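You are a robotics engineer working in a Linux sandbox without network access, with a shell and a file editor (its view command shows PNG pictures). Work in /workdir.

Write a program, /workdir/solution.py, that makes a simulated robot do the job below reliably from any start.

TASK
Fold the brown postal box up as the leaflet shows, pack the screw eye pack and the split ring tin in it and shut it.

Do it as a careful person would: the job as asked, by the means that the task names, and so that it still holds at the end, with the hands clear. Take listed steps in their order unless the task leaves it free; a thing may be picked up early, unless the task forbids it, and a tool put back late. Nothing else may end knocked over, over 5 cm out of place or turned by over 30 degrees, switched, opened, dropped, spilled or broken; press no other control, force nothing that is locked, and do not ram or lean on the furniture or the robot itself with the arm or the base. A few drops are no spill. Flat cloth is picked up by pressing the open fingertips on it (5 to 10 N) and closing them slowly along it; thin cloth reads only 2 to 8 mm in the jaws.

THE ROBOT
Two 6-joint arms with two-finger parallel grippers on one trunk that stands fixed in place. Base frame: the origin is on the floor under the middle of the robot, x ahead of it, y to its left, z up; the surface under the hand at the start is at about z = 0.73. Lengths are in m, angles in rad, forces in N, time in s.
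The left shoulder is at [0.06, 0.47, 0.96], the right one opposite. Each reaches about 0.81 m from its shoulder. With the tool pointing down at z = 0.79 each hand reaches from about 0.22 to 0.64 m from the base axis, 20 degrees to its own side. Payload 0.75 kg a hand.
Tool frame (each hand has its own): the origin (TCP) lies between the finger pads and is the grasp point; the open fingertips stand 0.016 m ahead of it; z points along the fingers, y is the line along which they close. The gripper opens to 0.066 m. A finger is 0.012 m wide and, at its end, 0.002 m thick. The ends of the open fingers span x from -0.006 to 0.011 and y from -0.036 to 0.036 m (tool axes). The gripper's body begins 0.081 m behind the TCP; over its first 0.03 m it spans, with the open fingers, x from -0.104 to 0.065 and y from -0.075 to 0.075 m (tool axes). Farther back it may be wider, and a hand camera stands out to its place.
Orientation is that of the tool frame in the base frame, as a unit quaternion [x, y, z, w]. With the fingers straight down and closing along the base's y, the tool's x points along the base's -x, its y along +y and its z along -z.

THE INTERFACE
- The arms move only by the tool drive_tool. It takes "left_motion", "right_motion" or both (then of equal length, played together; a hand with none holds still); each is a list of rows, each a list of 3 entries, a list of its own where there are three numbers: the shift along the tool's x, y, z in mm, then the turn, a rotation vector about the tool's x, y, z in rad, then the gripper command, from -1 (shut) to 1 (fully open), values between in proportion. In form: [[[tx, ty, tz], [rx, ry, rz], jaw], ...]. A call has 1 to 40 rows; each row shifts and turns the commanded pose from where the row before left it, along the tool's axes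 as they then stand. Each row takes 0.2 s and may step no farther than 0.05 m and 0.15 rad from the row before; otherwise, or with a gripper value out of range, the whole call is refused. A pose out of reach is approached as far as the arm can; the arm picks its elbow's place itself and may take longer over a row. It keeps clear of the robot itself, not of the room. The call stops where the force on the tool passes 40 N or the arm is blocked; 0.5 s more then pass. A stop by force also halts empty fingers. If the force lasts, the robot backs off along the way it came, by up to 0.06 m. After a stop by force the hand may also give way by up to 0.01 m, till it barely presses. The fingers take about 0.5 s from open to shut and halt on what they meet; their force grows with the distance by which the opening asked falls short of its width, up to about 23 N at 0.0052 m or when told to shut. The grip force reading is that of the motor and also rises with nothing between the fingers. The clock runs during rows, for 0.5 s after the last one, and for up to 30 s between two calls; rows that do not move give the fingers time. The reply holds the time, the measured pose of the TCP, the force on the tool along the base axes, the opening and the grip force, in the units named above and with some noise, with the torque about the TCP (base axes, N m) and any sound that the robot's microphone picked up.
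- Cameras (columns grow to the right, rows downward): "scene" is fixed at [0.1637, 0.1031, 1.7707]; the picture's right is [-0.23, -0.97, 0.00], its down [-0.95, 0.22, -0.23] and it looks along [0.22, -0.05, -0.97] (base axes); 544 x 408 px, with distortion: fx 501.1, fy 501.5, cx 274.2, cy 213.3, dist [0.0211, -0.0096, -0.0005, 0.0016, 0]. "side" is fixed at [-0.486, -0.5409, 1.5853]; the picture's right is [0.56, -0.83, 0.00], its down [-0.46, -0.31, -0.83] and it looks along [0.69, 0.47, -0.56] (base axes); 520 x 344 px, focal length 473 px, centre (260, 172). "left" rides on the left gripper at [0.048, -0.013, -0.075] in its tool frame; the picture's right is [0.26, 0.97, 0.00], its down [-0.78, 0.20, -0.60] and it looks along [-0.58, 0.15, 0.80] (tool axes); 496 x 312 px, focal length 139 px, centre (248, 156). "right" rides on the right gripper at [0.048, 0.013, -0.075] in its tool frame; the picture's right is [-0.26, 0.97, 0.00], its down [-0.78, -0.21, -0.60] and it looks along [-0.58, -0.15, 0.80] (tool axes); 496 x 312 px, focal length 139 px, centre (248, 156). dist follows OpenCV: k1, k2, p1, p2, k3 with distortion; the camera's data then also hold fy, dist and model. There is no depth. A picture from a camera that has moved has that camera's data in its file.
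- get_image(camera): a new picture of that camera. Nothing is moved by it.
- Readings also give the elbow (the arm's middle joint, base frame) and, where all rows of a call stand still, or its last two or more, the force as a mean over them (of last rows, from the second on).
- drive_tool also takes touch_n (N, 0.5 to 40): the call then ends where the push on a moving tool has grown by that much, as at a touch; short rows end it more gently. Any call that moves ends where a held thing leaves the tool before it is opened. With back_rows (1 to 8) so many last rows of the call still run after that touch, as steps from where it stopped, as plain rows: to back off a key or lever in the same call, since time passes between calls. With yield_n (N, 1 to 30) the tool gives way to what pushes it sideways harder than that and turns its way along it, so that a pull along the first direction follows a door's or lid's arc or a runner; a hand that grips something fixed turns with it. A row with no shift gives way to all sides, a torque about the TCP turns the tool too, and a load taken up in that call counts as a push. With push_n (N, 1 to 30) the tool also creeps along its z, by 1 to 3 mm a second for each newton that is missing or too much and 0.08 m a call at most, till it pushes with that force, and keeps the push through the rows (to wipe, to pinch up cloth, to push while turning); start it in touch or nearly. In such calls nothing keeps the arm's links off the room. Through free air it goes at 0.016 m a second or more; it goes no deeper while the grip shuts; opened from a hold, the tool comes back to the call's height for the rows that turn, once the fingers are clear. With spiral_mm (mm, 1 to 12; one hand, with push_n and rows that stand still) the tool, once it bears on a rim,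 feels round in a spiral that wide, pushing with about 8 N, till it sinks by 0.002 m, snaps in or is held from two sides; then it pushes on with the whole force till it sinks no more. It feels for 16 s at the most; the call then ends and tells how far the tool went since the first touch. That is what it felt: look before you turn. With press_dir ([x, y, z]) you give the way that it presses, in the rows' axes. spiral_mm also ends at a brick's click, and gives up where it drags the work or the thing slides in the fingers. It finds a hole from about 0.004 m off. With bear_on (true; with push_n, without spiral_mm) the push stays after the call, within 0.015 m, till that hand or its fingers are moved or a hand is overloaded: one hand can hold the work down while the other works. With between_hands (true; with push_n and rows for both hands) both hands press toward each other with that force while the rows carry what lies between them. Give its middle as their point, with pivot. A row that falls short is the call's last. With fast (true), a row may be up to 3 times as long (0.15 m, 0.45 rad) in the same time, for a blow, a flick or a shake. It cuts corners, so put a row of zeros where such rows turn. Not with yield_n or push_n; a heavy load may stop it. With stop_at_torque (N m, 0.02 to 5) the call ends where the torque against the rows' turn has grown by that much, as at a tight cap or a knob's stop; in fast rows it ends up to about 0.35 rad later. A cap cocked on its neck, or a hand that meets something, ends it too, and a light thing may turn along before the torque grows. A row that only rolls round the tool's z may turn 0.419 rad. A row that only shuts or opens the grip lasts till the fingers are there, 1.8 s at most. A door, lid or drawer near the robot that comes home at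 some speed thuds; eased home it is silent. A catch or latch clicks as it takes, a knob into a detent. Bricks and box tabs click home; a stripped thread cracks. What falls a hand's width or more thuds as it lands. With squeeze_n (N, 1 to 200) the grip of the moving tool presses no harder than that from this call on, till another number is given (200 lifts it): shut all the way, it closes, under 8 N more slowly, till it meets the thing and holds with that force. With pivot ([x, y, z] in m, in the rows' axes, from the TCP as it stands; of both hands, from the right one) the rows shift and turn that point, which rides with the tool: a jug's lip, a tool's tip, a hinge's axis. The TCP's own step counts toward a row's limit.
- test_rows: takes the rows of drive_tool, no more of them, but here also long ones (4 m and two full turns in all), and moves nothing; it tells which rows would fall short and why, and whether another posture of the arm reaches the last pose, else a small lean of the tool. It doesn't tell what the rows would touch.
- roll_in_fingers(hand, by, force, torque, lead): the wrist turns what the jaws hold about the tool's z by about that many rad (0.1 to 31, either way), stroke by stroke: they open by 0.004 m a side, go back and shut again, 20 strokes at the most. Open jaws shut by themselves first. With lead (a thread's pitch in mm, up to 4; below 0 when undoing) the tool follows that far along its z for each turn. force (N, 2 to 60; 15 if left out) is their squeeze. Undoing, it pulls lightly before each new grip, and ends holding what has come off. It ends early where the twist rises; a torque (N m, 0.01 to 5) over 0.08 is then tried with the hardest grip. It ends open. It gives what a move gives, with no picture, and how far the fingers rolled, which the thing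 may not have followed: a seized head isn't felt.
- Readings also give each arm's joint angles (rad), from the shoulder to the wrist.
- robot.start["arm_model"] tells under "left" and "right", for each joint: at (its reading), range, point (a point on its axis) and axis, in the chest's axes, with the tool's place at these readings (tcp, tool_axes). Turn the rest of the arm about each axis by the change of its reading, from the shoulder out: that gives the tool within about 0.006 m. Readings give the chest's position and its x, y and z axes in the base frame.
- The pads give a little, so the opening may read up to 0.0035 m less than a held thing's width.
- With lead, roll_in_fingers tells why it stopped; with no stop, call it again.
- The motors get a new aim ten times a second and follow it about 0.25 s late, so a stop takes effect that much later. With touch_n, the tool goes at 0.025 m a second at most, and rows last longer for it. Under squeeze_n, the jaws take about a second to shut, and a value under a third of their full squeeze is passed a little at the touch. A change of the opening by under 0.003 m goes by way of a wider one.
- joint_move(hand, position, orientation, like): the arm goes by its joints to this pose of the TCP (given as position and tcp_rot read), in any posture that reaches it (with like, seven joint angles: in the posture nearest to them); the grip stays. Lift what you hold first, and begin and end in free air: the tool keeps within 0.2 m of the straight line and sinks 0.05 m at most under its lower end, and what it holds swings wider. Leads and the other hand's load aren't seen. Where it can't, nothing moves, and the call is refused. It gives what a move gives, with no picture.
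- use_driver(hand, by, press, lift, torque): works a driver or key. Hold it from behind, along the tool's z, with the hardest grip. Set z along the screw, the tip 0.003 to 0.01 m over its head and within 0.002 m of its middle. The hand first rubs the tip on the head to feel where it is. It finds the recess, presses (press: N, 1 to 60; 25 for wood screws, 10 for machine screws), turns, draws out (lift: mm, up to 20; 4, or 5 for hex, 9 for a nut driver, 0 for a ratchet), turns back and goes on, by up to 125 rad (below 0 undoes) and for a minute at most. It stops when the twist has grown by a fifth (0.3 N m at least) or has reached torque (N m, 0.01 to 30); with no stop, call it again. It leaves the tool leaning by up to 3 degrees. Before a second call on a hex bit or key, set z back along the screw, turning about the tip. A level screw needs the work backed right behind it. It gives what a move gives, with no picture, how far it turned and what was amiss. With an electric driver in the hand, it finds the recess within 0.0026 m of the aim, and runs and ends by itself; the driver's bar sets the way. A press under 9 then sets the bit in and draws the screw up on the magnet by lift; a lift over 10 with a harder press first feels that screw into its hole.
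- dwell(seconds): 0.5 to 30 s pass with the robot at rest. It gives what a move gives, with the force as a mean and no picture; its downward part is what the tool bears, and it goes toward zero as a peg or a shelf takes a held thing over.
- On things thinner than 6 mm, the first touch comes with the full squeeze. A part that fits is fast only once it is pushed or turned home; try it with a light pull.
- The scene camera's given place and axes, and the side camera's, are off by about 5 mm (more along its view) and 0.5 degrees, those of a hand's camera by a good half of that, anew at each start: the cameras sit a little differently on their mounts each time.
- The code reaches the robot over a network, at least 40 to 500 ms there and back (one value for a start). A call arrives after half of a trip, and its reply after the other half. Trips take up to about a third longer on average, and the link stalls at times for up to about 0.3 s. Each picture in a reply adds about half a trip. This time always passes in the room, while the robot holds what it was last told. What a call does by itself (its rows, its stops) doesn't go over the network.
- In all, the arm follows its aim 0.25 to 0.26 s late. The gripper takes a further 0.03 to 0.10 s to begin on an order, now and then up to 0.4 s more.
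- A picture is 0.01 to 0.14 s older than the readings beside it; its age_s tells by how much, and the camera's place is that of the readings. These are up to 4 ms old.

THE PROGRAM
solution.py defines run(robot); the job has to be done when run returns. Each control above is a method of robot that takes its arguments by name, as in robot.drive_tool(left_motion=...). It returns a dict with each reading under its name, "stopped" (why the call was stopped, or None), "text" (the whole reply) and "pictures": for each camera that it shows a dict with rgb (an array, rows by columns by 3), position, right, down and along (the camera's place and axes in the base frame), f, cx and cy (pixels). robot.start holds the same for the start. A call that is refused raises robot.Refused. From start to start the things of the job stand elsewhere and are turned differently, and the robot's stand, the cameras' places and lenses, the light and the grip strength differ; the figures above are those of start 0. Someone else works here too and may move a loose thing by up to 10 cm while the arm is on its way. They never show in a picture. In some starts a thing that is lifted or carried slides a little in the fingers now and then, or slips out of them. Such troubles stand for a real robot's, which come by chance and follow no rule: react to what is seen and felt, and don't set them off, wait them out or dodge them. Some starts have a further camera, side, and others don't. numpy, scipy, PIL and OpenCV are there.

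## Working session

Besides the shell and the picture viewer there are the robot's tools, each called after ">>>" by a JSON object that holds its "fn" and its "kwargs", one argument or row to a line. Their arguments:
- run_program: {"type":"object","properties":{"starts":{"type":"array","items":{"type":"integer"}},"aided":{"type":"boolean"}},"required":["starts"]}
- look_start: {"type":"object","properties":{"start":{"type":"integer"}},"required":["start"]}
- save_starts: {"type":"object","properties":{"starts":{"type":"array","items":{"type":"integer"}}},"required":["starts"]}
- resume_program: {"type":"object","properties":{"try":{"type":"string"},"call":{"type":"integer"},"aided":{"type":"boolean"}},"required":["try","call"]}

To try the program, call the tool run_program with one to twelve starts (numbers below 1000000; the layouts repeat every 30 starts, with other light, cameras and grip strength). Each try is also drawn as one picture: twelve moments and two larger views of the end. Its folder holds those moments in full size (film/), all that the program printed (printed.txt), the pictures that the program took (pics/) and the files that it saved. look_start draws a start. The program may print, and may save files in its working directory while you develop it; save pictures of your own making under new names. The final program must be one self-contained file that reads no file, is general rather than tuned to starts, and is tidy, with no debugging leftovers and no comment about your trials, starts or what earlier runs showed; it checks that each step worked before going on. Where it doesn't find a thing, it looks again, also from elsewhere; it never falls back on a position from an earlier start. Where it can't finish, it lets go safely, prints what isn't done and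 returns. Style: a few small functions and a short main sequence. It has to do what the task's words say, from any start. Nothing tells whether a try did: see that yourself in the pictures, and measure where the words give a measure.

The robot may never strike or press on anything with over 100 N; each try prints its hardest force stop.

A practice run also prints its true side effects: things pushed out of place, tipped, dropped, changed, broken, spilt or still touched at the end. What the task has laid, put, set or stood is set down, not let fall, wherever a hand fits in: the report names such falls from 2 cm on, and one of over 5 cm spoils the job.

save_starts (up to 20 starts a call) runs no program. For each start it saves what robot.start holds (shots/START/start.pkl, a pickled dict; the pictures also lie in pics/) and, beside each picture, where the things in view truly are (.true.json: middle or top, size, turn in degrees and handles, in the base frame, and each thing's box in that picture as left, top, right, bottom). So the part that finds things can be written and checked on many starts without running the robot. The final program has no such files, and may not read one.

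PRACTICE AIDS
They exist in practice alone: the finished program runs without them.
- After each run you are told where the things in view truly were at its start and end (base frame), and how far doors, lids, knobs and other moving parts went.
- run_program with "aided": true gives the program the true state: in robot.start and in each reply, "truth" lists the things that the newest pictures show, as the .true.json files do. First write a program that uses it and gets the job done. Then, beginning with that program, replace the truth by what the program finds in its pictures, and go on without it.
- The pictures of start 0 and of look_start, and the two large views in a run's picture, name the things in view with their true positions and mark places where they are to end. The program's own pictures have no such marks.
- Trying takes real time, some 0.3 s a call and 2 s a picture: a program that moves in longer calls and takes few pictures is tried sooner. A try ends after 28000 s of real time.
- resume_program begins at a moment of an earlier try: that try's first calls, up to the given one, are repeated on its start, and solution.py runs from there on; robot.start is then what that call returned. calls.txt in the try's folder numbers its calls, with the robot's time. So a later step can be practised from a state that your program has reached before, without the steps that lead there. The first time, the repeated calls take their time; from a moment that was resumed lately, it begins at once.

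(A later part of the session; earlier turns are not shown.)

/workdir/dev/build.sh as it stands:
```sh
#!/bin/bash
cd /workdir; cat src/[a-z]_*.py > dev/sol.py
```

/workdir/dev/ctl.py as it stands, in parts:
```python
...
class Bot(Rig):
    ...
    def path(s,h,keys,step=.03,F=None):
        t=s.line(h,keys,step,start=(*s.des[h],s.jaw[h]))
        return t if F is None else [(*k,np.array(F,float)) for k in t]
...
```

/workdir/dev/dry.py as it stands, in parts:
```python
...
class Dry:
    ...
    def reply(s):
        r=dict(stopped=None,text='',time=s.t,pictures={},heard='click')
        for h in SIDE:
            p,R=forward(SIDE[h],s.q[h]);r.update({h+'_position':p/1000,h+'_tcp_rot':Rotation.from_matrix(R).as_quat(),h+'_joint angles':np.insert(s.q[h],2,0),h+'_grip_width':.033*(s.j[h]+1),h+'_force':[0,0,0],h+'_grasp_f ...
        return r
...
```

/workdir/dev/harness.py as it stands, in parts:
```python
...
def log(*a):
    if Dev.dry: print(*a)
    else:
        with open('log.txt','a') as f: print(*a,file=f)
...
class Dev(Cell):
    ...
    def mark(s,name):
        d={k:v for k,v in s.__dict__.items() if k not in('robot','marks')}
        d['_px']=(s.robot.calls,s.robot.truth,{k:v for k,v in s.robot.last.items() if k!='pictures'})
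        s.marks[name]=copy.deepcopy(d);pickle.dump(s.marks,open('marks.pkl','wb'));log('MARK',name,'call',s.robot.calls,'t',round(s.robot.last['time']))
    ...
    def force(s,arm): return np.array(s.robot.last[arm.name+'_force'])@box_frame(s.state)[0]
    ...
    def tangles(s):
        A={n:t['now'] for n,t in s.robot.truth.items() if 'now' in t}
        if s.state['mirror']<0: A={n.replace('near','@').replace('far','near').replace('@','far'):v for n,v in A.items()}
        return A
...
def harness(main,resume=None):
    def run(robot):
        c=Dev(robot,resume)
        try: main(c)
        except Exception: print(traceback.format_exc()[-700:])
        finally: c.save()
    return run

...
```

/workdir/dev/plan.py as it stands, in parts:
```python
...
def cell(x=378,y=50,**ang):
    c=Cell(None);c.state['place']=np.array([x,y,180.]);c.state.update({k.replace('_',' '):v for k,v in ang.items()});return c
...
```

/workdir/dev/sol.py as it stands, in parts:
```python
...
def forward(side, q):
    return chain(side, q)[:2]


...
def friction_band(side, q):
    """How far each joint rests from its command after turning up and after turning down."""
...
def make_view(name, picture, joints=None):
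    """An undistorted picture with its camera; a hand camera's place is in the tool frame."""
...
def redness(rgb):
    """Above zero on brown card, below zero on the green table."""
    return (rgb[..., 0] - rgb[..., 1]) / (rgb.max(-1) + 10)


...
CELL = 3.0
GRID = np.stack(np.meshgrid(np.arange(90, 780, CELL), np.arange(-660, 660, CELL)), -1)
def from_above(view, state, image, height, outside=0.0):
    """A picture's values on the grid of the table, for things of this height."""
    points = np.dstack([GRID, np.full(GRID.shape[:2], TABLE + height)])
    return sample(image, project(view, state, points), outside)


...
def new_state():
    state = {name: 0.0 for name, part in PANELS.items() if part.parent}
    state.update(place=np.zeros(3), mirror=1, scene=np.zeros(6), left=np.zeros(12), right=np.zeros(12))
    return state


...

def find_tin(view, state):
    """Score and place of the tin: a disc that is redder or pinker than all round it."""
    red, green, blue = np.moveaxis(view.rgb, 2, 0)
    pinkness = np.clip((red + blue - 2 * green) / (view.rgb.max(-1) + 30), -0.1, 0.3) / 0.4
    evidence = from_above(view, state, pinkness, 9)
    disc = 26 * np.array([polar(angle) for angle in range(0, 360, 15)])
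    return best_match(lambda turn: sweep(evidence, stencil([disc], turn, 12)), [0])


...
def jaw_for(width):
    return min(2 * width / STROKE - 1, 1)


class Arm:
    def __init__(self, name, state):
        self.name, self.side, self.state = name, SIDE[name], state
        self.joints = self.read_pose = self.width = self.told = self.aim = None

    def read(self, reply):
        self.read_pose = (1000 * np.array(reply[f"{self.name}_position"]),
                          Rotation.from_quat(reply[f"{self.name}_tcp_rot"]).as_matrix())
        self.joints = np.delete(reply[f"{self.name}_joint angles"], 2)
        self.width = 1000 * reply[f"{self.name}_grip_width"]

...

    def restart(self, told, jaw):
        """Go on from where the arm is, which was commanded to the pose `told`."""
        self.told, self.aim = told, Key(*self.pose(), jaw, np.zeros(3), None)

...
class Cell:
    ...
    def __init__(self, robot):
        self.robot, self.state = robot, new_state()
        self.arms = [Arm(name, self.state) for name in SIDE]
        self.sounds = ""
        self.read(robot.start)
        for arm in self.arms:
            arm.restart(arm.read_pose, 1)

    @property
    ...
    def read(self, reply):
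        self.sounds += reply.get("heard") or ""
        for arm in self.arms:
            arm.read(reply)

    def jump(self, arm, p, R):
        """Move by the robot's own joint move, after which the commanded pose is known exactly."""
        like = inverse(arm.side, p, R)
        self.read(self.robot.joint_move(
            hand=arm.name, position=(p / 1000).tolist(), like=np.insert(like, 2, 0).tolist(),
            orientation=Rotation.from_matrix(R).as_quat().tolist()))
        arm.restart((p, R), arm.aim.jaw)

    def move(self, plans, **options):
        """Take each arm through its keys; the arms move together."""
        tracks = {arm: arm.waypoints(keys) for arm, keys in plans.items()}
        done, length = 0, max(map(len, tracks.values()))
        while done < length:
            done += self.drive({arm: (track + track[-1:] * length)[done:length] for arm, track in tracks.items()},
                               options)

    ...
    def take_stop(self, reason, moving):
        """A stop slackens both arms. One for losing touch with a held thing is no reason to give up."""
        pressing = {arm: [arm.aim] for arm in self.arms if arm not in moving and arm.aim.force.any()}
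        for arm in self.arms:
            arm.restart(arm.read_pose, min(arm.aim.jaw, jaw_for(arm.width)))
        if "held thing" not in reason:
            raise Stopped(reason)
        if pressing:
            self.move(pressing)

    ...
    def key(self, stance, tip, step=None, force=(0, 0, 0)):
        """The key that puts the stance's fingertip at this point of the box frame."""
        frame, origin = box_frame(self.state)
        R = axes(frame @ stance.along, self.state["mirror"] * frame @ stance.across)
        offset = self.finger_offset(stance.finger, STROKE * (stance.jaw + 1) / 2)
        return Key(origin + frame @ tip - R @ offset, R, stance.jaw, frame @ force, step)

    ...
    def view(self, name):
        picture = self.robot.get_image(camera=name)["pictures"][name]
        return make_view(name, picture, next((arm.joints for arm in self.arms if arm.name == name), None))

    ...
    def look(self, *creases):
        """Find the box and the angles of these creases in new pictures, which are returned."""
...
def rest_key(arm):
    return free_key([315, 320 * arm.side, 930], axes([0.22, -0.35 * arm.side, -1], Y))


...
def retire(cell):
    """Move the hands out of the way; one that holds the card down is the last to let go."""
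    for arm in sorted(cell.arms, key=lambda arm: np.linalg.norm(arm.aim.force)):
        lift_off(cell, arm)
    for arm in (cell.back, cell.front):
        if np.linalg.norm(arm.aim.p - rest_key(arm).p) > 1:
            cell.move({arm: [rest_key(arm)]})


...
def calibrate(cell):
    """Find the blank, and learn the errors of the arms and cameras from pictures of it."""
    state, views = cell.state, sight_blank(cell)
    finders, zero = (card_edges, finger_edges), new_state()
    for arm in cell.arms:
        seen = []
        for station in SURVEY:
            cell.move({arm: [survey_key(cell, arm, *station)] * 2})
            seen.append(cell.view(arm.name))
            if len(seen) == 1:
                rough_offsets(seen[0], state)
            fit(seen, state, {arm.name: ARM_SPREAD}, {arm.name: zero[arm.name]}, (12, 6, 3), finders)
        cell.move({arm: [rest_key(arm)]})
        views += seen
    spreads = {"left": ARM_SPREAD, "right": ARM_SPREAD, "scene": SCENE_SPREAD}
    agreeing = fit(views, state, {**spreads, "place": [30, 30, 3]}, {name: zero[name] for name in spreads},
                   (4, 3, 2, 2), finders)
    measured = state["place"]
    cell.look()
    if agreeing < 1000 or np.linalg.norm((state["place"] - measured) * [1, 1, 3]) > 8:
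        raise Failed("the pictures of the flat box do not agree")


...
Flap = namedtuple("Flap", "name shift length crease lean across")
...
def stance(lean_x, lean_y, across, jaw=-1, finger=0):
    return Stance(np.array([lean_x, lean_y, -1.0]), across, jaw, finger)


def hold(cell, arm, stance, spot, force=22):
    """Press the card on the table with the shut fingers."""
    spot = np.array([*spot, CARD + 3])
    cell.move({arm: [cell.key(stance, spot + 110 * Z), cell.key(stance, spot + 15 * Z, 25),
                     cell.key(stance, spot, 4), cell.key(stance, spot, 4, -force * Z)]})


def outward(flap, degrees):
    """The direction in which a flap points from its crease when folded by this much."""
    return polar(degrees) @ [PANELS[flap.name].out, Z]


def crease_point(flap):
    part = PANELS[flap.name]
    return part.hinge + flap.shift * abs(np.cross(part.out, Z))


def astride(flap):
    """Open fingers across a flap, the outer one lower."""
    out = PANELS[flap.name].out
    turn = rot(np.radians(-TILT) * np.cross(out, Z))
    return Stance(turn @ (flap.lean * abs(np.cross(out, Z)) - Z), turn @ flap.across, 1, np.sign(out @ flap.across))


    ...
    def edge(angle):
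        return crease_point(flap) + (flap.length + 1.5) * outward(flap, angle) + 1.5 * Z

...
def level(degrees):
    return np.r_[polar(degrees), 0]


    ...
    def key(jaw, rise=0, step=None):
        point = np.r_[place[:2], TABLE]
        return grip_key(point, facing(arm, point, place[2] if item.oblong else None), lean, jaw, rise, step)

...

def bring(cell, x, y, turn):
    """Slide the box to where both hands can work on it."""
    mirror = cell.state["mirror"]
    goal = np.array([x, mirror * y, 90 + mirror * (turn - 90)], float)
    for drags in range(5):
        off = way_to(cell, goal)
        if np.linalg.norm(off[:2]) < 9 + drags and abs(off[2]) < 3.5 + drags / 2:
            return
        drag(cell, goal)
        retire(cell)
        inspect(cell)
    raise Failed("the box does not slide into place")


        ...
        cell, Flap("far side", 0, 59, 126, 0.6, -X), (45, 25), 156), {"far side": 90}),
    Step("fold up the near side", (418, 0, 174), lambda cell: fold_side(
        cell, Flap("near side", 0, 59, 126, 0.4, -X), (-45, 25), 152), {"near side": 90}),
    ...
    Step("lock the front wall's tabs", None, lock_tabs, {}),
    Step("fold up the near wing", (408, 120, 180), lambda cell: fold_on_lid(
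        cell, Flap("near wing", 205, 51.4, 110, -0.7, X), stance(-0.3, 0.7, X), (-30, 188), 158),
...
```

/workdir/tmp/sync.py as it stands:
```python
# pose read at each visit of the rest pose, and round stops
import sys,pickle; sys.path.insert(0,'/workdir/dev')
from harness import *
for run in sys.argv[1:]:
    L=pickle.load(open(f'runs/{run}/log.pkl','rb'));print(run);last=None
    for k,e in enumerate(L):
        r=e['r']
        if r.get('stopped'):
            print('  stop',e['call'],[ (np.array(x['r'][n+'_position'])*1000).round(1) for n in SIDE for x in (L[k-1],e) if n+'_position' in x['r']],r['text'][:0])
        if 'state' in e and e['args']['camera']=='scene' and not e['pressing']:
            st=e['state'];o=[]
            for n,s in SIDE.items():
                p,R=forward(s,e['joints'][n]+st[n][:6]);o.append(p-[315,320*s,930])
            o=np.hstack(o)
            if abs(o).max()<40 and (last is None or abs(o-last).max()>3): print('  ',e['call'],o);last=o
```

View /workdir/tmp/m.png

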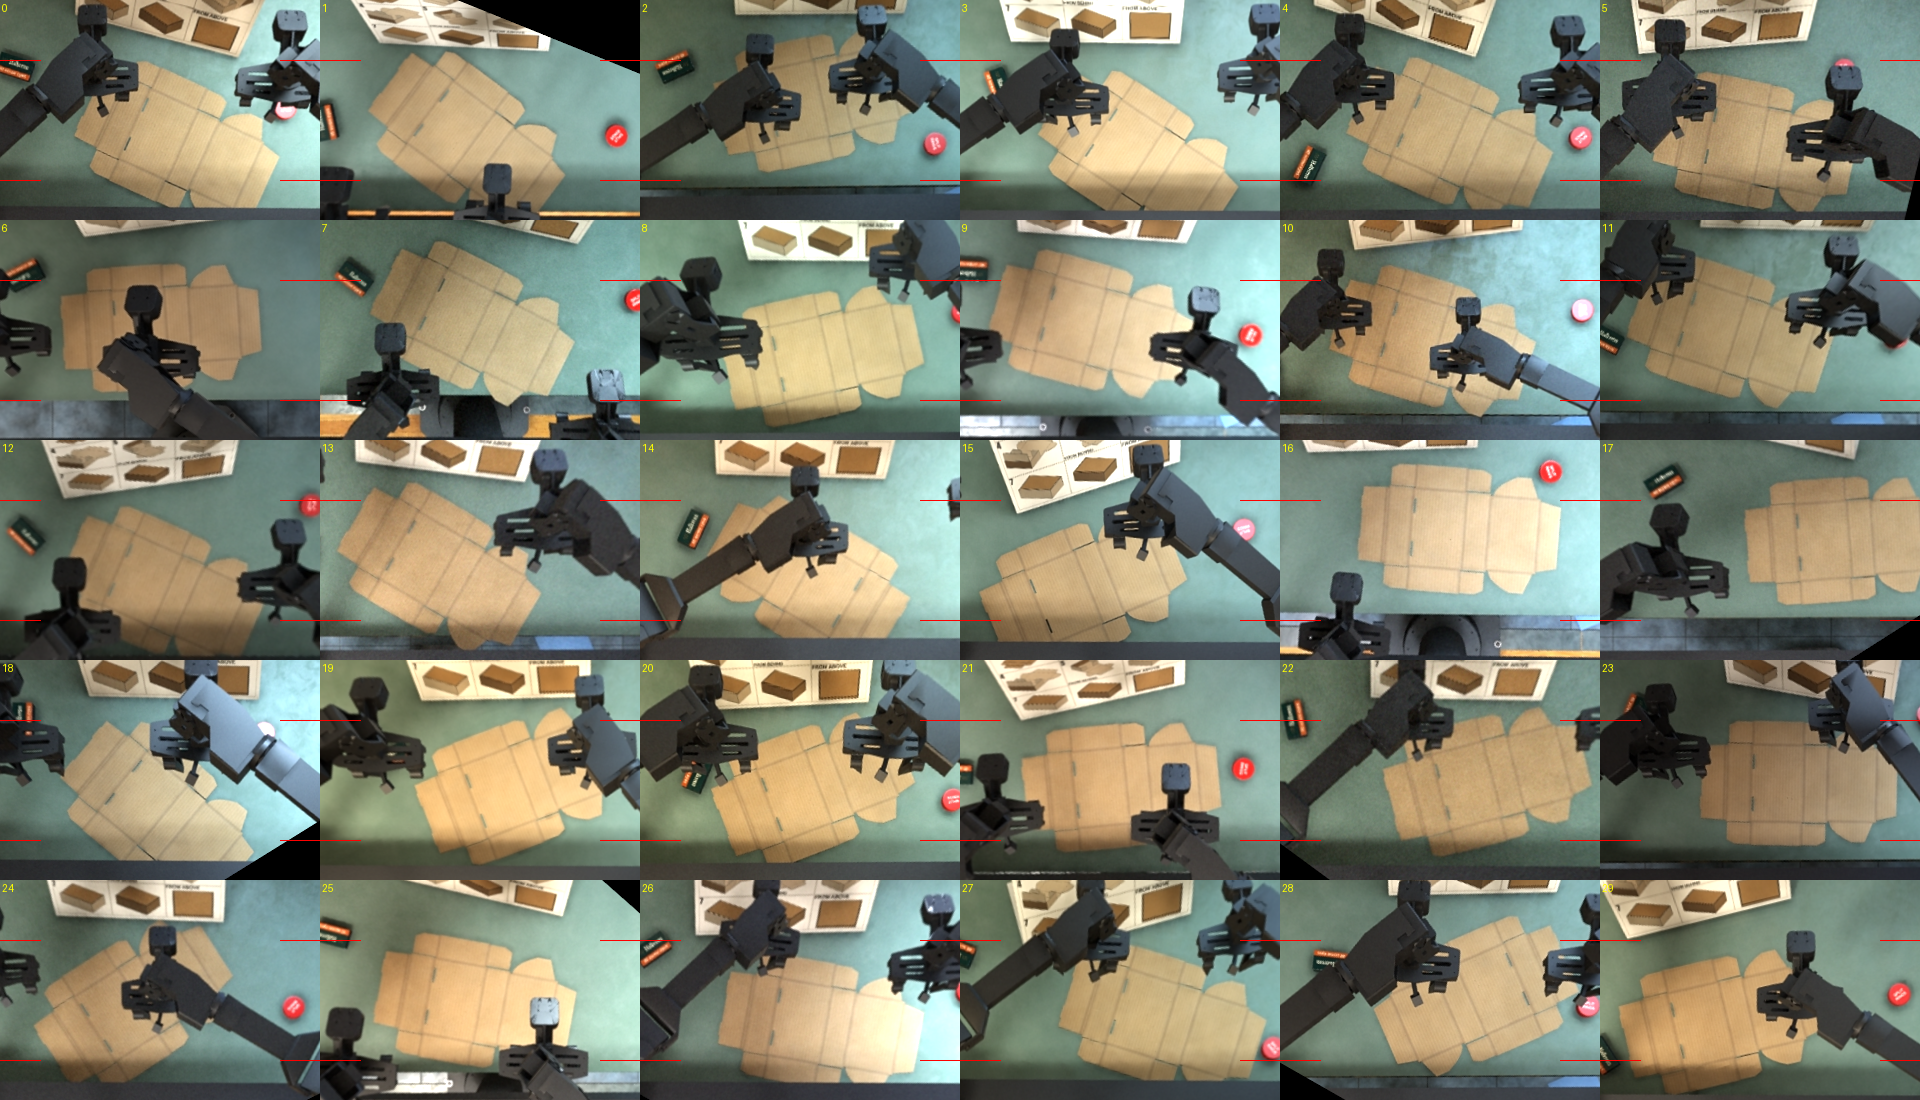

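```bash
cd /workdir; grep -n -A14 '^\[7\]' runs/065_start31/log.txt | head -8 | cut -c1-110; python3 tmp/sync.py 065_start31 065_start41| cut -c1-100; f() { n=$(grep 'MARK 7' runs/$1/log.txt | awk '{print $4}'); python3 tmp/tr.py $1 $n $((n+$2)) fw wt iw | grep -E 'F(4|10|11|12|9) '; }; f 065_start31 90; echo; f 065_start39 40; echo; f 065_start41 30; echo; f 065_start58 20
```

```text
35:[7] roll the front wall over
36-  look 239 [391.  20. 178.] off [ 1.7 -0.8 -0.4] fw=0/1
37-  look 245 [391.  20. 178.] off [ 1.9 -1.2 -0.3] fw=-0/1
38-  look 251 [391.  20. 178.] off [ 2.2 -0.1 -0.3] fw=-0/1
39-  look 257 [392.  19. 178.] off [ 1.6 -0.6 -0.2] fw=1/1
40-  look 263 [391.  19. 178.] off [ 1.3 -0.6 -0.2] fw=0/1
41-  look 269 [391.  20. 178.] off [ 1.1 -0.4 -0.1] fw=0/1 wt=-0/0 iw=-0/-1
42-  TROUBLE the front wall does not come off the table
065_start31
   3 [-1.7 -0.7 -5.4 -1.1  0.3 -5.5]
   26 [ 3.8  8.4 -0.4 13.3  3.5  4.4]
   33 [-23.7  29.3   0.1 -26.5 -29.8  -1.2]
   45 [ 1.  -0.7 -3.1  0.1 -2.5 -0.8]
   49 [-24.2  27.5   0.3 -25.  -30.6  -1.4]
   61 [ 0.6 -0.1 -2.1  2.7 -2.3 -3. ]
   72 [-4.   0.2 -3.1  2.5 -1.7 -2.7]
   83 [ 1.1 -1.6 -3.9 -0.7 -1.4 -1.4]
   104 [ 0.7 -1.4 -0.8 -1.1 -0.4 -0.8]
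   153 [ 2.   2.3  0.3 -0.5 -3.1 -1.5]
   164 [ 3.2 -1.2  0.8  1.8  0.2 -1.8]
   230 [-0.5  0.5  1.1 -0.1 -0.4 -3.1]
  stop 297 [array([398.6,  66.5, 769. ]), array([396.2,  65.9, 765.8]), array([380. , -24.3, 740.8])
   316 [ 3.4 -0.6  8.1  0.3 -1.1  1.7]
   333 [ 2.  -0.5  7.1 -1.3  2.3  2.9]
   344 [ 3.1 -2.9  6.8 -1.8 -2.9  1.7]
   355 [-1.9 -2.   9.8  1.8 -0.2  4.4]
   366 [ 1.2 -1.1  7.1 -0.4 -2.7  4.7]
   377 [ 4.7 -0.3  7.4  0.2 -1.9 -0.8]
   391 [ 1.7  0.8 11.  -0.1  0.3  4.2]
   424 [ 2.5 -0.1  9.7 -3.5 -0.   5.3]
   435 [ 1.8 -0.5 12.7  3.4 -0.9  5.8]
   449 [ 7.8 -1.1 15.7 -0.   1.1  2.6]
   460 [ 5.3 -0.9 11.5  3.2  5.2  3.4]
   471 [ 1.7 -1.8 13.3 -1.4  1.5  2.8]
   482 [ 4.3 -3.3 11.8  2.1  1.7  3.2]
   493 [ 2.9 -4.3 11.  -1.3  5.6  4.5]
065_start41
   3 [-1.6 -0.3 -4.8 -1.3  1.4 -4.8]
   26 [ 3.6 -3.6  2.1 -4.8 -4.6 -4.7]
   33 [-25.7  30.5  -0.9 -25.9 -29.9  -1.5]
   45 [ 1.4 -0.2 -1.3  0.  -0.8 -1.1]
   49 [-24.6  30.1  -1.4 -26.1 -29.7  -1.8]
   61 [ 1.1  1.2 -0.9  0.8 -0.1 -1.7]
   345 [ 1.1  0.3 -4.   0.9  0.9 -3.4]
   360 [-24.6  31.   -3.8 -25.1 -29.6  -2.8]
   386 [ 2.8  2.2 -3.2  1.   0.9 -1.9]
   390 [-25.1  32.2  -4.6 -25.6 -28.7  -3.3]
   412 [ 0.9  2.7 -2.4  0.3  1.3 -2.6]
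235  F9 [   1 -156    4] w66 [  7 -16   5] fw=-0.0 wt=-0.1 iw=0.0  
236  F4 [   1 -156   13] w66 [-2 -8 -7] fw=2.1 wt=1.9 iw=1.7  
237  F10 [ -0 -84 161] w66 [-0  2 -5] fw=0.1 wt=-0.1 iw=1.7  
240  F11 [   0 -167    6] w66 [1 0 4] fw=0.1 wt=-0.1 iw=-0.0  
241  F9 [   2 -157    4] w66 [  5 -14   3] fw=0.0 wt=-0.1 iw=-0.0  
242  F4 [   1 -156   13] w66 [  1 -11  -7] fw=2.1 wt=1.8 iw=1.6  
243  F10 [ -1 -84 160] w66 [-1  1 -6] fw=-0.0 wt=0.4 iw=1.6  
246  F11 [  -2 -167    8] w66 [1 0 3] fw=-0.0 wt=0.4 iw=0.5  
247  F10 [   2 -157    4] w66 [  7 -16   3] fw=0.0 wt=0.0 iw=-0.0  
248  F4 [   1 -156   15] w66 [-1 -8 -6] fw=2.3 wt=2.7 iw=2.5  
249  F10 [ -3 -85 162] w66 [-0  1 -6] fw=-0.0 wt=0.4 iw=2.5  
252  F11 [  -2 -167    6] w66 [-0 -1  3] fw=-0.0 wt=0.4 iw=0.6  
253  F10 [   2 -157    4] w66 [  9 -17   6] fw=-0.0 wt=-0.0 iw=-0.0  
254  F4 [   2 -156   13] w66 [  0 -11  -7] fw=2.5 wt=1.6 iw=1.3  
255  F10 [ -2 -84 159] w66 [-1  0 -5] fw=0.7 wt=-0.3 iw=1.3  
258  F11 [   1 -168    6] w66 [ 5 -3  5] fw=0.7 wt=-0.3 iw=-0.3  
259  F9 [   1 -157    4] w66 [  6 -15   4] fw=0.3 wt=-0.3 iw=-0.3  
260  F4 [   0 -156   14] w66 [-1 -9 -7] fw=2.6 wt=2.4 iw=2.1  
261  F10 [ -0 -84 161] w66 [ 0  1 -5] fw=0.4 wt=-0.4 iw=2.1  
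272  F10 [   1 -156    5] w66 [  7 -15   3] fw=0.4 wt=-0.4 iw=-0.4  
273  F4 [   1 -156   13] w66 [-2 -9 -6] fw=2.2 wt=1.9 iw=1.6  
274  F10 [ -1 -84 161] w66 [ 0  1 -5] fw=0.2 wt=0.1 iw=1.6  
277  F11 [  -3 -165    8] w66 [-1  1  3] fw=0.2 wt=0.1 iw=0.2  
278  F10 [   2 -157    4] w66 [  8 -15   5] fw=-0.0 wt=-0.0 iw=-0.0  
279  F4 [   2 -156   13] w66 [  2 -10  -7] fw=2.4 wt=2.2 iw=1.9  
280  F10 [ -3 -84 161] w66 [-2  0 -6] fw=0.6 wt=-0.2 iw=1.9  
283  F11 [  -2 -167    7] w66 [ 2 -3  3] fw=0.6 wt=-0.2 iw=-0.1  
284  F10 [   2 -156    3] w66 [  1 -11   5] fw=0.2 wt=-0.2 iw=-0.1  
285  F4 [   0 -155   14] w66 [ -0 -11  -7] fw=2.9 wt=1.9 iw=1.6  
286  F10 [ -1 -83 161] w66 [-1  1 -5] fw=0.8 wt=0.0 iw=1.6  
289  F11 [  -2 -165    8] w66 [-1  2  3] fw=0.8 wt=0.0 iw=0.1  
290  F10 [   1 -156    4] w66 [  2 -12   8] fw=0.3 wt=0.0 iw=0.1  
291  F4 [  -1 -155   14] w66 [-2 -8 -6] fw=3.1 wt=2.5 iw=2.1  
292  F10 [ -3 -85 163] w66 [-2  1 -6] fw=22.9 wt=-0.2 iw=0.1  
295  F12 [  -0 -200   38] w7 [ 6 -0  4] fw=22.9 wt=-0.2 iw=0.1  
320  F9 [ -4 -62 139] w31 [-1  0 -4] fw=89.6 wt=82.0 iw=97.2  

224  F9 [   2 -156    4] w66 [  7 -16   7] fw=-0.0 wt=-0.1 iw=0.1  
225  F4 [   0 -155   13] w66 [-4 -7 -8] fw=2.5 wt=1.7 iw=1.4  
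226  F10 [ -0 -85 160] w66 [ 0  1 -6] fw=0.3 wt=-0.3 iw=1.4  
229  F11 [   0 -166    4] w66 [ 2 -0  4] fw=0.3 wt=-0.3 iw=-0.2  
230  F9 [   1 -156    4] w66 [  9 -17   7] fw=0.2 wt=-0.3 iw=-0.3  
231  F4 [   1 -156   11] w66 [ 1 -9 -7] fw=2.6 wt=1.2 iw=0.9  
232  F10 [  0 -86 159] w66 [-1  1 -5] fw=0.4 wt=-0.4 iw=0.9  
235  F11 [  -1 -166    5] w66 [ 2 -0  4] fw=0.4 wt=-0.4 iw=-0.4  
236  F10 [   2 -156    4] w66 [  1 -10   9] fw=0.4 wt=-0.4 iw=-0.4  
237  F4 [   0 -155   13] w66 [-6 -5 -7] fw=2.7 wt=1.7 iw=1.4  
238  F10 [ -2 -86 158] w66 [ 0  1 -6] fw=0.5 wt=-0.4 iw=1.4  
241  F11 [  -3 -168    6] w66 [-0  0  4] fw=0.5 wt=-0.4 iw=-0.4  
242  F10 [   1 -156    4] w66 [  7 -16   6] fw=0.4 wt=-0.4 iw=-0.4  
243  F4 [   2 -155   11] w66 [-1 -8 -6] fw=2.6 wt=1.1 iw=0.8  
244  F10 [ -1 -86 159] w66 [-1  2 -5] fw=0.4 wt=-0.2 iw=0.8  
247  F11 [  -2 -167    5] w66 [ 1 -1  3] fw=0.4 wt=-0.2 iw=-0.2  
248  F10 [   1 -156    4] w66 [  7 -15  10] fw=0.4 wt=-0.3 iw=-0.3  
249  F4 [   0 -155   13] w66 [-5 -5 -8] fw=2.9 wt=1.3 iw=0.9  
250  F10 [ -2 -87 158] w66 [-1 -0 -5] fw=22.9 wt=0.1 iw=0.3  
253  F12 [  -4 -202   36] w11 [ 7 -2  5] fw=22.9 wt=0.1 iw=0.3  

207  F9 [   2 -156    4] w66 [ 10 -18   7] fw=-0.0 wt=-0.1 iw=0.1  
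208  F4 [   1 -155   12] w66 [-3 -7 -8] fw=2.5 wt=1.0 iw=0.7  
209  F10 [ -0 -85 159] w66 [ 0 -0 -5] fw=0.5 wt=-0.5 iw=0.7  
212  F11 [  -2 -163    7] w66 [-2  2  2] fw=0.5 wt=-0.5 iw=-0.5  
213  F10 [   0 -156    5] w66 [  6 -15   8] fw=0.5 wt=-0.5 iw=-0.6  
214  F4 [  -0 -155   14] w66 [-2 -8 -7] fw=2.6 wt=1.7 iw=1.4  
215  F10 [ -2 -85 159] w66 [ 1 -0 -6] fw=0.3 wt=-0.3 iw=1.4  
218  F11 [  -2 -164    6] w66 [1 1 5] fw=0.3 wt=-0.3 iw=-0.3  
219  F10 [   0 -156    4] w66 [  3 -14   6] fw=0.3 wt=-0.3 iw=-0.3  
220  F4 [  -1 -155   12] w66 [-6 -5 -7] fw=2.8 wt=0.8 iw=0.5  
221  F10 [ -2 -85 158] w66 [ 1  2 -6] fw=0.5 wt=-0.3 iw=0.5  
224  F11 [  -2 -166    4] w66 [ 3 -1  5] fw=0.5 wt=-0.3 iw=-0.3  
225  F9 [   1 -156    4] w66 [  4 -13   7] fw=0.5 wt=-0.4 iw=-0.4  
226  F4 [  -0 -155   13] w66 [  0 -10  -8] fw=2.8 wt=1.2 iw=0.9  
227  F10 [ -1 -85 158] w66 [ 0  0 -6] fw=23.2 wt=0.1 iw=0.3  

213  F9 [   0 -156    5] w66 [  1 -11  12] fw=0.0 wt=-0.1 iw=0.1  
214  F4 [   1 -156   10] w66 [ -1 -11  -6] fw=2.4 wt=0.6 iw=0.3  
215  F10 [  1 -85 158] w66 [ 0  1 -5] fw=0.8 wt=0.2 iw=0.3  
218  F11 [  -1 -166    5] w66 [ 1 -1  7] fw=0.8 wt=0.2 iw=0.3  
219  F10 [   0 -156    5] w66 [  2 -13  10] fw=0.7 wt=0.2 iw=0.3  
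220  F4 [   1 -156   11] w66 [-4 -7 -7] fw=2.8 wt=1.3 iw=0.9  
221  F10 [  1 -85 158] w66 [-0  0 -5] fw=24.0 wt=0.1 iw=0.4  
224  F12 [  -1 -199   36] w13 [ 6 -2  5] fw=24.0 wt=0.1 iw=0.4  
```

```bash
cd /workdir
cat > tmp/edge2.py <<'E'
import sys,pickle,glob; sys.path.insert(0,'/workdir/dev')
from sol import *
def find_table_edge(view, state):
    colours = from_above(view, state, view.rgb, 0)[abs(GRID[:, 0, 1]) < 400]
    tints, x = colours / (colours.sum(-1, keepdims=True) + 5), GRID[0, :, 0]
    green = np.median(tints[(redness(colours) < -0.1) & (x > 300) & (x < 520)], 0)
    share = np.exp(-((tints - green) ** 2).sum(-1) / 0.03 ** 2).mean(0)
    rise = (share[4:] - share[:-4]) * (x[2:-2] < 300)
    return x[2 + rise.argmax()], rise.max(), np.sort(rise[abs(np.arange(len(rise))-rise.argmax())>5])[-1]
V={}
for s in range(30):
    S=pickle.load(open(f'shots/{s}/start.pkl','rb'));V.setdefault(s,[]).append((make_view('scene',S['pictures']['scene']),new_state()))
for f in glob.glob('runs/06[25]_*/log.pkl')+glob.glob('runs/058_*/log.pkl'):
    L=pickle.load(open(f,'rb'));E=[e for e in L if 'state' in e and e['args']['camera']=='scene']
    if len(E)>3 and E[0]['call']<5: V[int(f.split('start')[1].split('/')[0])%30].append((make_view('scene',E[2]['r']['pictures']['scene']),E[2]['state']))
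for s in V: print(s,*['%.0f(%.2f %.2f)'%find_table_edge(*v) for v in V[s]])
E
python3 tmp/edge2.py
```

```text
0 180(0.25 0.02) 183(0.16 0.04)
1 180(0.38 0.04) 183(0.22 0.01)
2 240(0.40 0.10) 207(0.40 0.09)
3 171(0.12 0.05) 186(0.25 0.05)
4 177(0.33 0.01) 165(0.34 0.04)
5 168(0.44 0.02) 165(0.32 0.08)
6 156(0.20 0.16) 270(0.33 0.26)
7 261(0.16 0.13) 264(0.41 0.14)
8 168(0.36 0.06) 186(0.62 0.01)
9 210(0.33 0.16) 216(0.47 0.13)
10 219(0.18 0.05) 222(0.26 0.08)
11 225(0.40 0.12) 207(0.40 0.08) 213(0.41 0.13)
12 162(0.27 0.07)
13 213(0.20 0.08)
14 204(0.12 0.01) 180(0.20 0.00)
15 195(0.30 0.01)
16 264(0.55 0.16)
17 252(0.65 0.05)
18 204(0.04 0.04)
19 183(0.13 0.02)
20 192(0.27 0.01)
21 171(0.19 0.01) 156(0.29 0.04)
22 186(0.52 0.03)
23 195(0.26 0.19)
24 192(0.26 0.02)
25 219(0.16 0.06) 210(0.18 0.08)
26 192(0.22 0.02)
27 198(0.37 0.01)
28 210(0.48 0.04) 216(0.39 0.04) 216(0.38 0.04)
29 162(0.32 0.02)
```

```bash
cd /workdir; python3 - <<'E'
import re
s=open('tmp/edge2.py').read()
a=s.index('def find_table_edge');b=s.index('V={}')
s=s[:a]+'''def find_table_edge(view, state):
    colours = np.log(from_above(view, state, view.rgb, 0)[abs(GRID[:, 0, 1]) < 400] + 10)
    steps, x = np.median(abs(colours[:, 3:] - colours[:, :-3]).max(-1), 0), GRID[0, 2:-1, 0]
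    steps=steps*(x<300)
    i=np.flatnonzero(steps>0.15).max()
    return x[i],steps[i-3:i+1].max(),steps[i+3:].max()
'''+s[b:]
open('tmp/edge2.py','w').write(s)
E
python3 tmp/edge2.py
```

```text
0 189(0.48 0.06) 189(0.25 0.15)
1 183(1.09 0.12) 192(0.48 0.11)
2 240(0.72 0.09) 216(0.53 0.09)
3 180(0.37 0.15) 192(0.35 0.14)
4 183(0.37 0.11) 171(0.58 0.10)
5 177(0.32 0.11) 171(0.62 0.09)
6 255(0.36 0.04) 270(0.87 0.05)
7 270(0.49 0.08) 267(0.81 0.03)
8 240(0.23 0.07) 258(0.22 0.07)
9 219(0.49 0.09) 222(0.49 0.05)
10 222(0.73 0.12) 225(0.48 0.09)
11 228(0.65 0.05) 216(0.46 0.04) 216(0.65 0.06)
12 168(0.39 0.13)
13 243(0.16 0.08)
14 213(0.50 0.11) 189(0.50 0.12)
15 201(0.55 0.07)
16 270(0.32 0.04)
17 264(0.73 0.05)
18 204(0.63 0.05)
19 255(0.21 0.07)
20 249(0.16 0.08)
21 255(0.17 0.10) 249(0.17 0.10)
22 258(0.20 0.07)
23 237(0.17 0.08)
24 249(0.15 0.12)
25 258(0.17 0.10) 249(0.19 0.09)
26 201(0.84 0.09)
27 207(0.36 0.15)
28 219(0.52 0.12) 222(0.25 0.10) 222(0.43 0.12)
29 240(0.20 0.08)
```

```bash
cd /workdir; python3 - <<'E'
import re
s=open('tmp/edge2.py').read()
a=s.index('def find_table_edge');b=s.index('V={}')
s=s[:a]+'''def find_table_edge(view, state):
    colours = np.log(from_above(view, state, view.rgb, 0)[abs(GRID[:, 0, 1]) < 400] + 10)
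    steps, x = colours[:, 3:] - colours[:, :-3], GRID[0, 5:-4, 0] - CELL/2
    sharp = np.median(np.linalg.norm(np.maximum(abs(steps[:, 3:-3]) - abs(steps[:, 6:] + steps[:, :-6]) / 2,0), axis=-1), 0)
    sharp *= (x > 228) & (x < 300)
    return x[sharp.argmax()],sharp.max(),0
'''+s[b:]
s=s.replace("'%.0f(%.2f %.2f)'%find_table_edge(*v)","'%.0f(%.2f)'%find_table_edge(*v)[:2]")
open('tmp/edge2.py','w').write(s)
E
python3 tmp/edge2.py | paste - - -
```

```text
0 286(0.03) 248(0.07)	1 254(0.06) 248(0.05)	2 236(1.04) 238(0.05)
3 268(0.09) 280(0.10)	4 244(0.05) 278(0.05)	5 236(0.07) 248(0.04)
6 250(0.50) 262(1.40)	7 266(0.69) 260(1.22)	8 230(0.13) 250(0.13)
9 238(0.05) 248(0.03)	10 244(0.06) 242(0.03)	11 274(0.02) 274(0.02) 232(0.03)
12 244(0.06)	13 238(0.11)	14 254(0.05) 254(0.06)
15 262(0.03)	16 266(0.38)	17 256(1.11)
18 286(0.03)	19 250(0.11)	20 248(0.09)
21 248(0.06) 244(0.08)	22 248(0.09)	23 292(0.04)
24 250(0.08)	25 242(0.04) 242(0.07)	26 238(0.04)
27 244(0.07)	28 238(0.06) 244(0.05) 250(0.05)	29 236(0.12)
```

```bash
cd /workdir; python3 - <<'E'
def sub(f,a,b):
    s=open(f).read();assert s.count(a)==1,(f,a,s.count(a));open(f,'w').write(s.replace(a,b))
sub('src/b_vision.py','''def find_tin(''','''def find_table_edge(view, state):
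    """The x of the table's near edge, a step too sharp for a shadow; 0 if it is nowhere near the work."""
    colours = np.log(from_above(view, state, view.rgb, 0)[abs(GRID[:, 0, 1]) < 400] + 10)
    steps, x = colours[:, 3:] - colours[:, :-3], GRID[0, 5:-4, 0] - CELL / 2
    sharp = np.maximum(abs(steps[:, 3:-3]) - abs(steps[:, 6:] + steps[:, :-6]) / 2, 0)
    strength = np.median(np.linalg.norm(sharp, axis=-1), 0) * (x > 220) * (x < 300)
    return x[strength.argmax()] if strength.max() > 0.23 else 0


def find_tin(''')
sub('src/d_setup.py','''    cell.look()
    if agreeing''','''    cell.table_edge = find_table_edge(cell.look()[0], state)
    if agreeing''')
sub('src/c_motion.py','''        self.sounds = ""
''','''        self.sounds, self.table_edge = "", 0
''')
sub('src/c_motion.py','''            arm.restart(arm.read_pose, min(arm.aim.jaw, jaw_for(arm.width)))
''','''            arm.restart(arm.neutral_command(), min(arm.aim.jaw, jaw_for(arm.width)))
''')
sub('src/c_motion.py','''            arm.restart(arm.read_pose, 1)
''','''            arm.restart(arm.neutral_command(), 1)
''')
sub('src/c_motion.py','''    def restart(self, told, jaw):''','''    def neutral_command(self):
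        """The commanded pose under which the arm rests where it is, pressing on nothing."""
        return forward(self.side, self.joints - np.mean(friction_band(self.side, self.joints), 0))

    def restart(self, told, jaw):''')
sub('src/c_motion.py','''        self.joints = self.read_pose = self.width = self.told = self.aim = None

    def read(self, reply):
        self.read_pose = (1000 * np.array(reply[f"{self.name}_position"]),
                          Rotation.from_quat(reply[f"{self.name}_tcp_rot"]).as_matrix())
''','''        self.joints = self.width = self.told = self.aim = None

    def read(self, reply):
''')
sub('src/c_motion.py','''        if np.linalg.norm(arm.aim.p - rest_key(arm).p) > 1:
            cell.move({arm: [rest_key(arm)]})
''','''        if np.linalg.norm(arm.aim.p - rest_key(arm).p) > 15:
            cell.move({arm: [rest_key(arm)]})
            cell.jump(arm, *arm.told)
''')
sub('src/j_job.py','''def bring(cell, x, y, turn):
    """Slide the box to where both hands can work on it."""
    mirror = cell.state["mirror"]
    goal = np.array([x, mirror * y, 90 + mirror * (turn - 90)], float)
''','''def bring(cell, x, y, turn, inset=0):
    """Slide the box to where both hands can work on it, at least `inset` from the table's near edge."""
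    mirror = cell.state["mirror"]
    goal = np.array([max(x, cell.table_edge + inset), mirror * y, 90 + mirror * (turn - 90)], float)
''')
sub('src/j_job.py','(418, 0, 174)','(418, 0, 174, 178)')
sub('src/j_job.py','(408, 120, 180)','(408, 120, 180, 174)')
E
grep -n read_pose -r src dev/*.py tmp/tr.py | grep -v sol.py; cat dev/dry.py
```

```text
# kinematics-only stand-in for the robot: catches unreachable poses, typos and clashes before a real try
import sys,os; sys.path.insert(0,'/workdir/dev'); os.system('/workdir/dev/build.sh')
import harness,pickle,json,traceback
from sol import *
from scipy.spatial import cKDTree
def boxpts(x0,x1,y0,y1,z0,z1,d=8):
    g=np.stack(np.meshgrid(*[np.linspace(a,b,max(2,int((b-a)/d)+1)) for a,b in((x0,x1),(y0,y1),(z0,z1))]),-1).reshape(-1,3)
    return g[(np.isclose(g,[x0,y0,z0])|np.isclose(g,[x1,y1,z1])).any(1)]
BODY=np.vstack([boxpts(-22,22,-80,80,-108,-75),boxpts(25,65,-25,25,-100,-72),boxpts(-105,-60,-22,22,-127,-85),boxpts(-60,30,-30,30,-200,-108)])
def fingers(w):
    P=[]
    for z,x0,x1,t in [(z,*[np.interp(z,[-75,-50,-35,16],v) for v in([-25,-25,-19,-2],[28,28,19,8],[24,24,21,2])]) for z in np.arange(-74,17,5.)]:
        for s in(1,-1): P+=[[x,s*(w/2+y),z] for x,y in[(x,0) for x in np.linspace(x0,x1,5)]+[(x,t) for x in np.linspace(x0*.5,x1,4)]]
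    return np.array(P)
def surface(state):
    out={}
    for n,(R,t) in panel_poses(state).items():
        r=PANELS[n].rim;c=r.mean(0);out[n]=np.vstack([c+(r-c)*k+[0,0,1.5] for k in np.arange(.1,1.01,.1)])@R.T+t
    return out
class Dry:
    Refused=RuntimeError
    def __init__(s,start):
        s.start=pickle.load(open(f'/workdir/shots/{start}/start.pkl','rb'));s.t=0;s.pics=s.start['pictures'];s.warn={};s.told=None
        tr=json.load(open(f'/workdir/shots/{start}/pics/000_scene.true.json'));s.tr=tr if isinstance(tr,list) else tr.get('things',tr)
        b=[t for t in s.tr if t['name']=='brown postal box'][0];s.true=new_state();s.true['place']=np.r_[np.array(b['centre'][:2])*1000,b['yaw']];s.start['truth']=s.tr
    def attach(s,c):
        s.c=c;s.q={a.name:a.joints if a.joints is not None else np.delete(s.start[a.name+'_joint angles'],2) for a in c.arms}
        s.told={a.name:a.told for a in c.arms};s.j={a.name:a.aim.jaw if a.aim else 1 for a in c.arms};s.cal=bool(c.state['place'].any())
    def reply(s):
        r=dict(stopped=None,text='',time=s.t,pictures={},heard='click')
        for h in SIDE:
            p,R=forward(SIDE[h],s.q[h]);r.update({h+'_position':p/1000,h+'_tcp_rot':Rotation.from_matrix(R).as_quat(),h+'_joint angles':np.insert(s.q[h],2,0),h+'_grip_width':.033*(s.j[h]+1),h+'_force':[0,0,0],h+'_grasp_force':0})
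        return r
    def note(s,kind,v,lim):
        if v<lim:
            fr=[f for f in traceback.extract_stack() if f.name not in('move','call','drive_tool','note','check','<module>','run')]
            k=('/'.join(f'{f.name}:{f.lineno}' for f in fr[-2:]),kind);s.warn[k]=min(s.warn.get(k,1e9),v)
    def check(s,moving,surf):
        P={}
        for a in s.c.arms:
            h=a.name;p,R,pts,_=chain(a.side,s.q[h]+a.offsets());f=fingers(33*(s.j[h]+1));L=np.vstack([BODY,f]);W=L@R.T+p
            arm=np.linspace(pts[2],pts[3],12);P[h]=(W,arm)
            if h not in moving: continue
            far=W[L[:,2]<-12]
            s.note(h+' table',far[:,2].min()-TABLE,6)
            s.note(h+' plate',np.maximum(W[:,0]-165,np.maximum(W[:,2]-835,800-W[:,2])).min(),24)
            s.note(h+' leaflet',(550+(W[:,2]-TABLE)*.6-W[:,0]).min(),0)
            s.note(h+' q5x100',100*abs(s.q[h][4]),22);s.note(h+' limit',100*min((s.q[h]-LIMITS[0]).min(),(LIMITS[1]-s.q[h]).min()),8)
            for n,t in surf.items(): s.note(h+' '+n,t.query(far,distance_upper_bound=10)[0].min(),4)
        (A,a),(B,b)=P.values();tb=cKDTree(B)
        s.note('hands',min(tb.query(A,distance_upper_bound=40)[0].min(),tb.query(a)[0].min()-35,cKDTree(A).query(b)[0].min()-35),18)
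    def drive_tool(s,**k):
        M={h:k[h+'_motion'] for h in SIDE if h+'_motion' in k};n=len(next(iter(M.values())));assert all(len(m)==n for m in M.values()) and 1<=n<=40
        surf={n:cKDTree(p) for n,p in surface(s.c.state).items() if p[:,2].max()>TABLE+8}
        for i in range(n):
            for h,m in M.items():
                t,v,j=m[i];assert np.linalg.norm(t)<=50 and np.linalg.norm(v)<=.15 and abs(j)<=1,(t,v,j)
                p,R=s.told[h];s.told[h]=(p+R@t,R@rot(v));s.j[h]=j
                try: q=inverse(SIDE[h],*s.told[h])
                except Failed: s.note(h+' UNREACHABLE',0,1);continue
                s.note(h+' jointjump',-100*abs(q-s.q[h]).max(),-35)
                s.q[h]=q+np.clip(s.q[h]-q,*friction_band(SIDE[h],q))
            s.check(M,surf)
        s.t+=.9+.2*n;return s.reply()
    def joint_move(s,hand,position,orientation,like=None):
        s.told[hand]=(1000*np.array(position),Rotation.from_quat(orientation).as_matrix());s.q[hand]=inverse(SIDE[hand],*s.told[hand]);s.t+=3;return s.reply()
    def dwell(s,seconds): s.t+=seconds;return s.reply()
    def get_image(s,camera):
        pic=dict(s.pics[camera]);pic.pop('dist',None);st=s.c.state if s.cal else s.true
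        m=silhouette(make_view(camera,pic,s.q.get(camera)),st)[...,None];s.t+=.5
        pic['rgb']=cv2.GaussianBlur(m*np.float32([170,130,90])+(1-m)*np.float32([70,110,95]),(0,0),.8)
        return dict(pictures={camera:pic},text='')
if __name__=='__main__':
    d=Dry(int(sys.argv[1]) if len(sys.argv)>1 else 21);harness.Dev.dry=True
    import sol;sol.give=lambda *a:np.zeros(6)
    def mark(s,n): d.cal=True
    sol.holds=lambda *a:True
    where={t['name']:np.r_[np.array(t['centre'][:2])*1000,t['yaw']] for cam in('scene','left','right') for t in json.load(open(f'/workdir/shots/{sys.argv[1]}/pics/000_{cam}.true.json'))['things'] if 'yaw' in t and 'centre' in t}
    sol.PACK=sol.PACK._replace(find=lambda v,s:(1,where['screw eye pack']));sol.TIN=sol.TIN._replace(find=lambda v,s:(1,where['split ring tin']))
    _carry=sol.carry
    def carry(c,item,place,goal,h,line=None): _carry(c,item,place,goal,h,line);where[item.name]=np.r_[goal[:2],line if line is not None else 0]
    sol.carry=carry
    harness.Dev.mark=mark;harness.Dev.save=lambda s:None
    os.makedirs('/tmp/dry',exist_ok=True);os.chdir('/tmp/dry')
    import runpy,io,contextlib
    b=io.StringIO();g=runpy.run_path('/workdir/solution.py')
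    try:
        with contextlib.redirect_stdout(b): g['run'](d)
        print('dry ok',round(d.t),'s')
        if 'Failed' in b.getvalue() or 'TROUBLE' in b.getvalue() or 'Error' in b.getvalue() or len(sys.argv)>2: print(b.getvalue()[-1500:])
    except Exception: print(b.getvalue()[-400:]);print(traceback.format_exc()[-1100:])
    by={}
    for (w,k),v in d.warn.items(): by.setdefault(w,[]).append(f'{k} {v:.0f}')
    for w,v in by.items(): print(' ',w,'; '.join(v))
```

```bash
cd /workdir; sed -i "s/^    sol.holds=lambda \*a:True/    sol.holds=lambda *a:True;sol.find_table_edge=lambda *a:float(os.environ.get('EDGE',0))/" dev/dry.py; cat solution.py; (python3 dev/dry.py 7 > /tmp/d1.txt 2>&1 & sleep 3; EDGE=268 python3 dev/dry.py 7 > /tmp/d2.txt 2>&1; wait); cut -c1-200 /tmp/d1.txt; echo; diff /tmp/d1.txt /tmp/d2.txt | cut -c1-200
```

```text
import sys; sys.path.insert(0,'/workdir/dev')
from harness import *
run=harness(job())
dry ok 977 s
  pick:1127/drive:619 left leaflet -34; right leaflet -2
  pick:1128/drive:619 left leaflet -28; right leaflet -2
  carry:1144/drive:619 left leaflet -19
  land:883/drive:619 left leaflet -5
  flick:894/drive:619 left leaflet -4
  bend_to:903/drive:619 hands 17; right near back ear 1; right far back ear 1; left near front ear 1; left far front ear 1
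  bend_to:907/drive:619 hands 17; right near back ear 2; right far back ear 2; left near front ear 2; left far front ear 2
  fold_over:933/drive:619 hands 17
  fold_ear:955/drive:619 right near back ear 1; right far back ear 1; left near front ear 1; left far front ear 1
  drag:838/drive:619 left wall top 0; left inner wall 1; left front wall 0; left near front ear 4; right flap 1
  lift_and_lower:1262/drive:619 right flap 1
  lift_and_lower:1264/drive:619 right flap 2

1c1
< dry ok 977 s
---
> dry ok 978 s
11c11,13
<   drag:838/drive:619 left wall top 0; left inner wall 1; left front wall 0; left near front ear 4; right flap 1
---
>   drag:838/drive:619 left wall top 0; left inner wall 1; left front wall 1; left near side 3; right near wing 2; right flap 1
>   drag:841/drive:619 left near side 3; right near wing 2
>   drag:842/drive:619 left near side 3; right near wing 2
```

```bash
cd /workdir; grep 'MARK 7' runs/065_start{31,39,41}/log.txt; cat dev/rolltest.py | head -12; cat > dev/flicktest.py <<'E'
from harness import *
FW=Flap("front wall", 0, 123, 190, 0, -Y)
def ang(c,names=('front wall','wall top','inner wall')):
    T=c.tangles();return '/'.join('%.1f'%T[n] for n in names)
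def engage(c,arm,flap,press):
    st,out=astride(flap),outward(flap,0)
    def edge(a): return crease_point(flap)+(flap.length+1.5)*outward(flap,a)+1.5*Z
    c.move({arm:[c.key(st,edge(0)+6*out+40*Z),c.key(st,edge(0)+6*out+9*Z,25),c.key(st,edge(0)+6*out,2)]})
    c.move({arm:[c.key(st,edge(0),2,-down*Z-share*press*out) for down,share in ((4,0),(4,.4),(4,.7),(4,1),(8,1),(8,1),(4,1))]})
    c.move({arm:[c.key(st,edge(0)+r*Z,20,-press*out) for r in (0,1.5,4,8)]})
    return lambda a,p=press,d=0: c.key(st,edge(a)+d*outward(flap,a),50,-p*outward(flap,a))
def main(c):
    arm=c.front
    hold(c, c.back, stance(0, -1.05, level(120)), (0, 35), 24);c.look();c.mark('held')
    for peak in (7,10,13,16,19):
        k=engage(c,arm,FW,10.4);s=ang(c)
        c.move({arm:[k(a) for a in np.arange(5,peak+.1,1.)]});s+=' > '+ang(c)
        c.move({arm:[k(peak)]*30});s+=' > '+ang(c)+str(c.force(arm).round())
        c.move({arm:[k(a) for a in np.linspace(peak,peak/2,5)]+[k(peak/2,0),k(peak/2,0,20)]});c.view('scene');s+=' > '+ang(c)
        print(peak,s);c.look()
        if c.tangles()['front wall']>4: break
E
cat > solution.py <<'E'
import sys; sys.path.insert(0,'/workdir/dev')
from flicktest import *
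run=harness(main,('065_start31',7))
E
```

```text
runs/065_start31/log.txt:MARK 7 call 232 t 470
runs/065_start39/log.txt:MARK 7 call 221 t 499
runs/065_start41/log.txt:MARK 7 call 204 t 510
from harness import *
def A(c,*names):
    a={abbr(n):v for n,v in c.tangles().items()};return ' '.join(f'{n}={a.get(n,-99):.1f}' for n in names)
def tr(c,tag,arm=None,names=('fw','wt','iw')):
    arm=arm or c.front;fr=box_frame(c.state)[0];e=(arm.pose()[0]-arm.aim.p)@fr
    print(tag,'e',e.round().astype(int),f'w{arm.width:.0f}/{33*(arm.aim.jaw+1):.0f}',c.force(arm).round().astype(int),A(c,*names),c.sounds)
def prep(c,lean=0):
    hold(c, c.back, stance(0, -1.05, level(120)), (0, 35), 24)
    loosen(c, c.front, Flap("front wall", 0, 123, 190, lean, -Y, 18))
    c.mark('flicked')
def approach(c,keys):
    back=-25*keys[0].R[:,2]@box_frame(c.state)[0]
```

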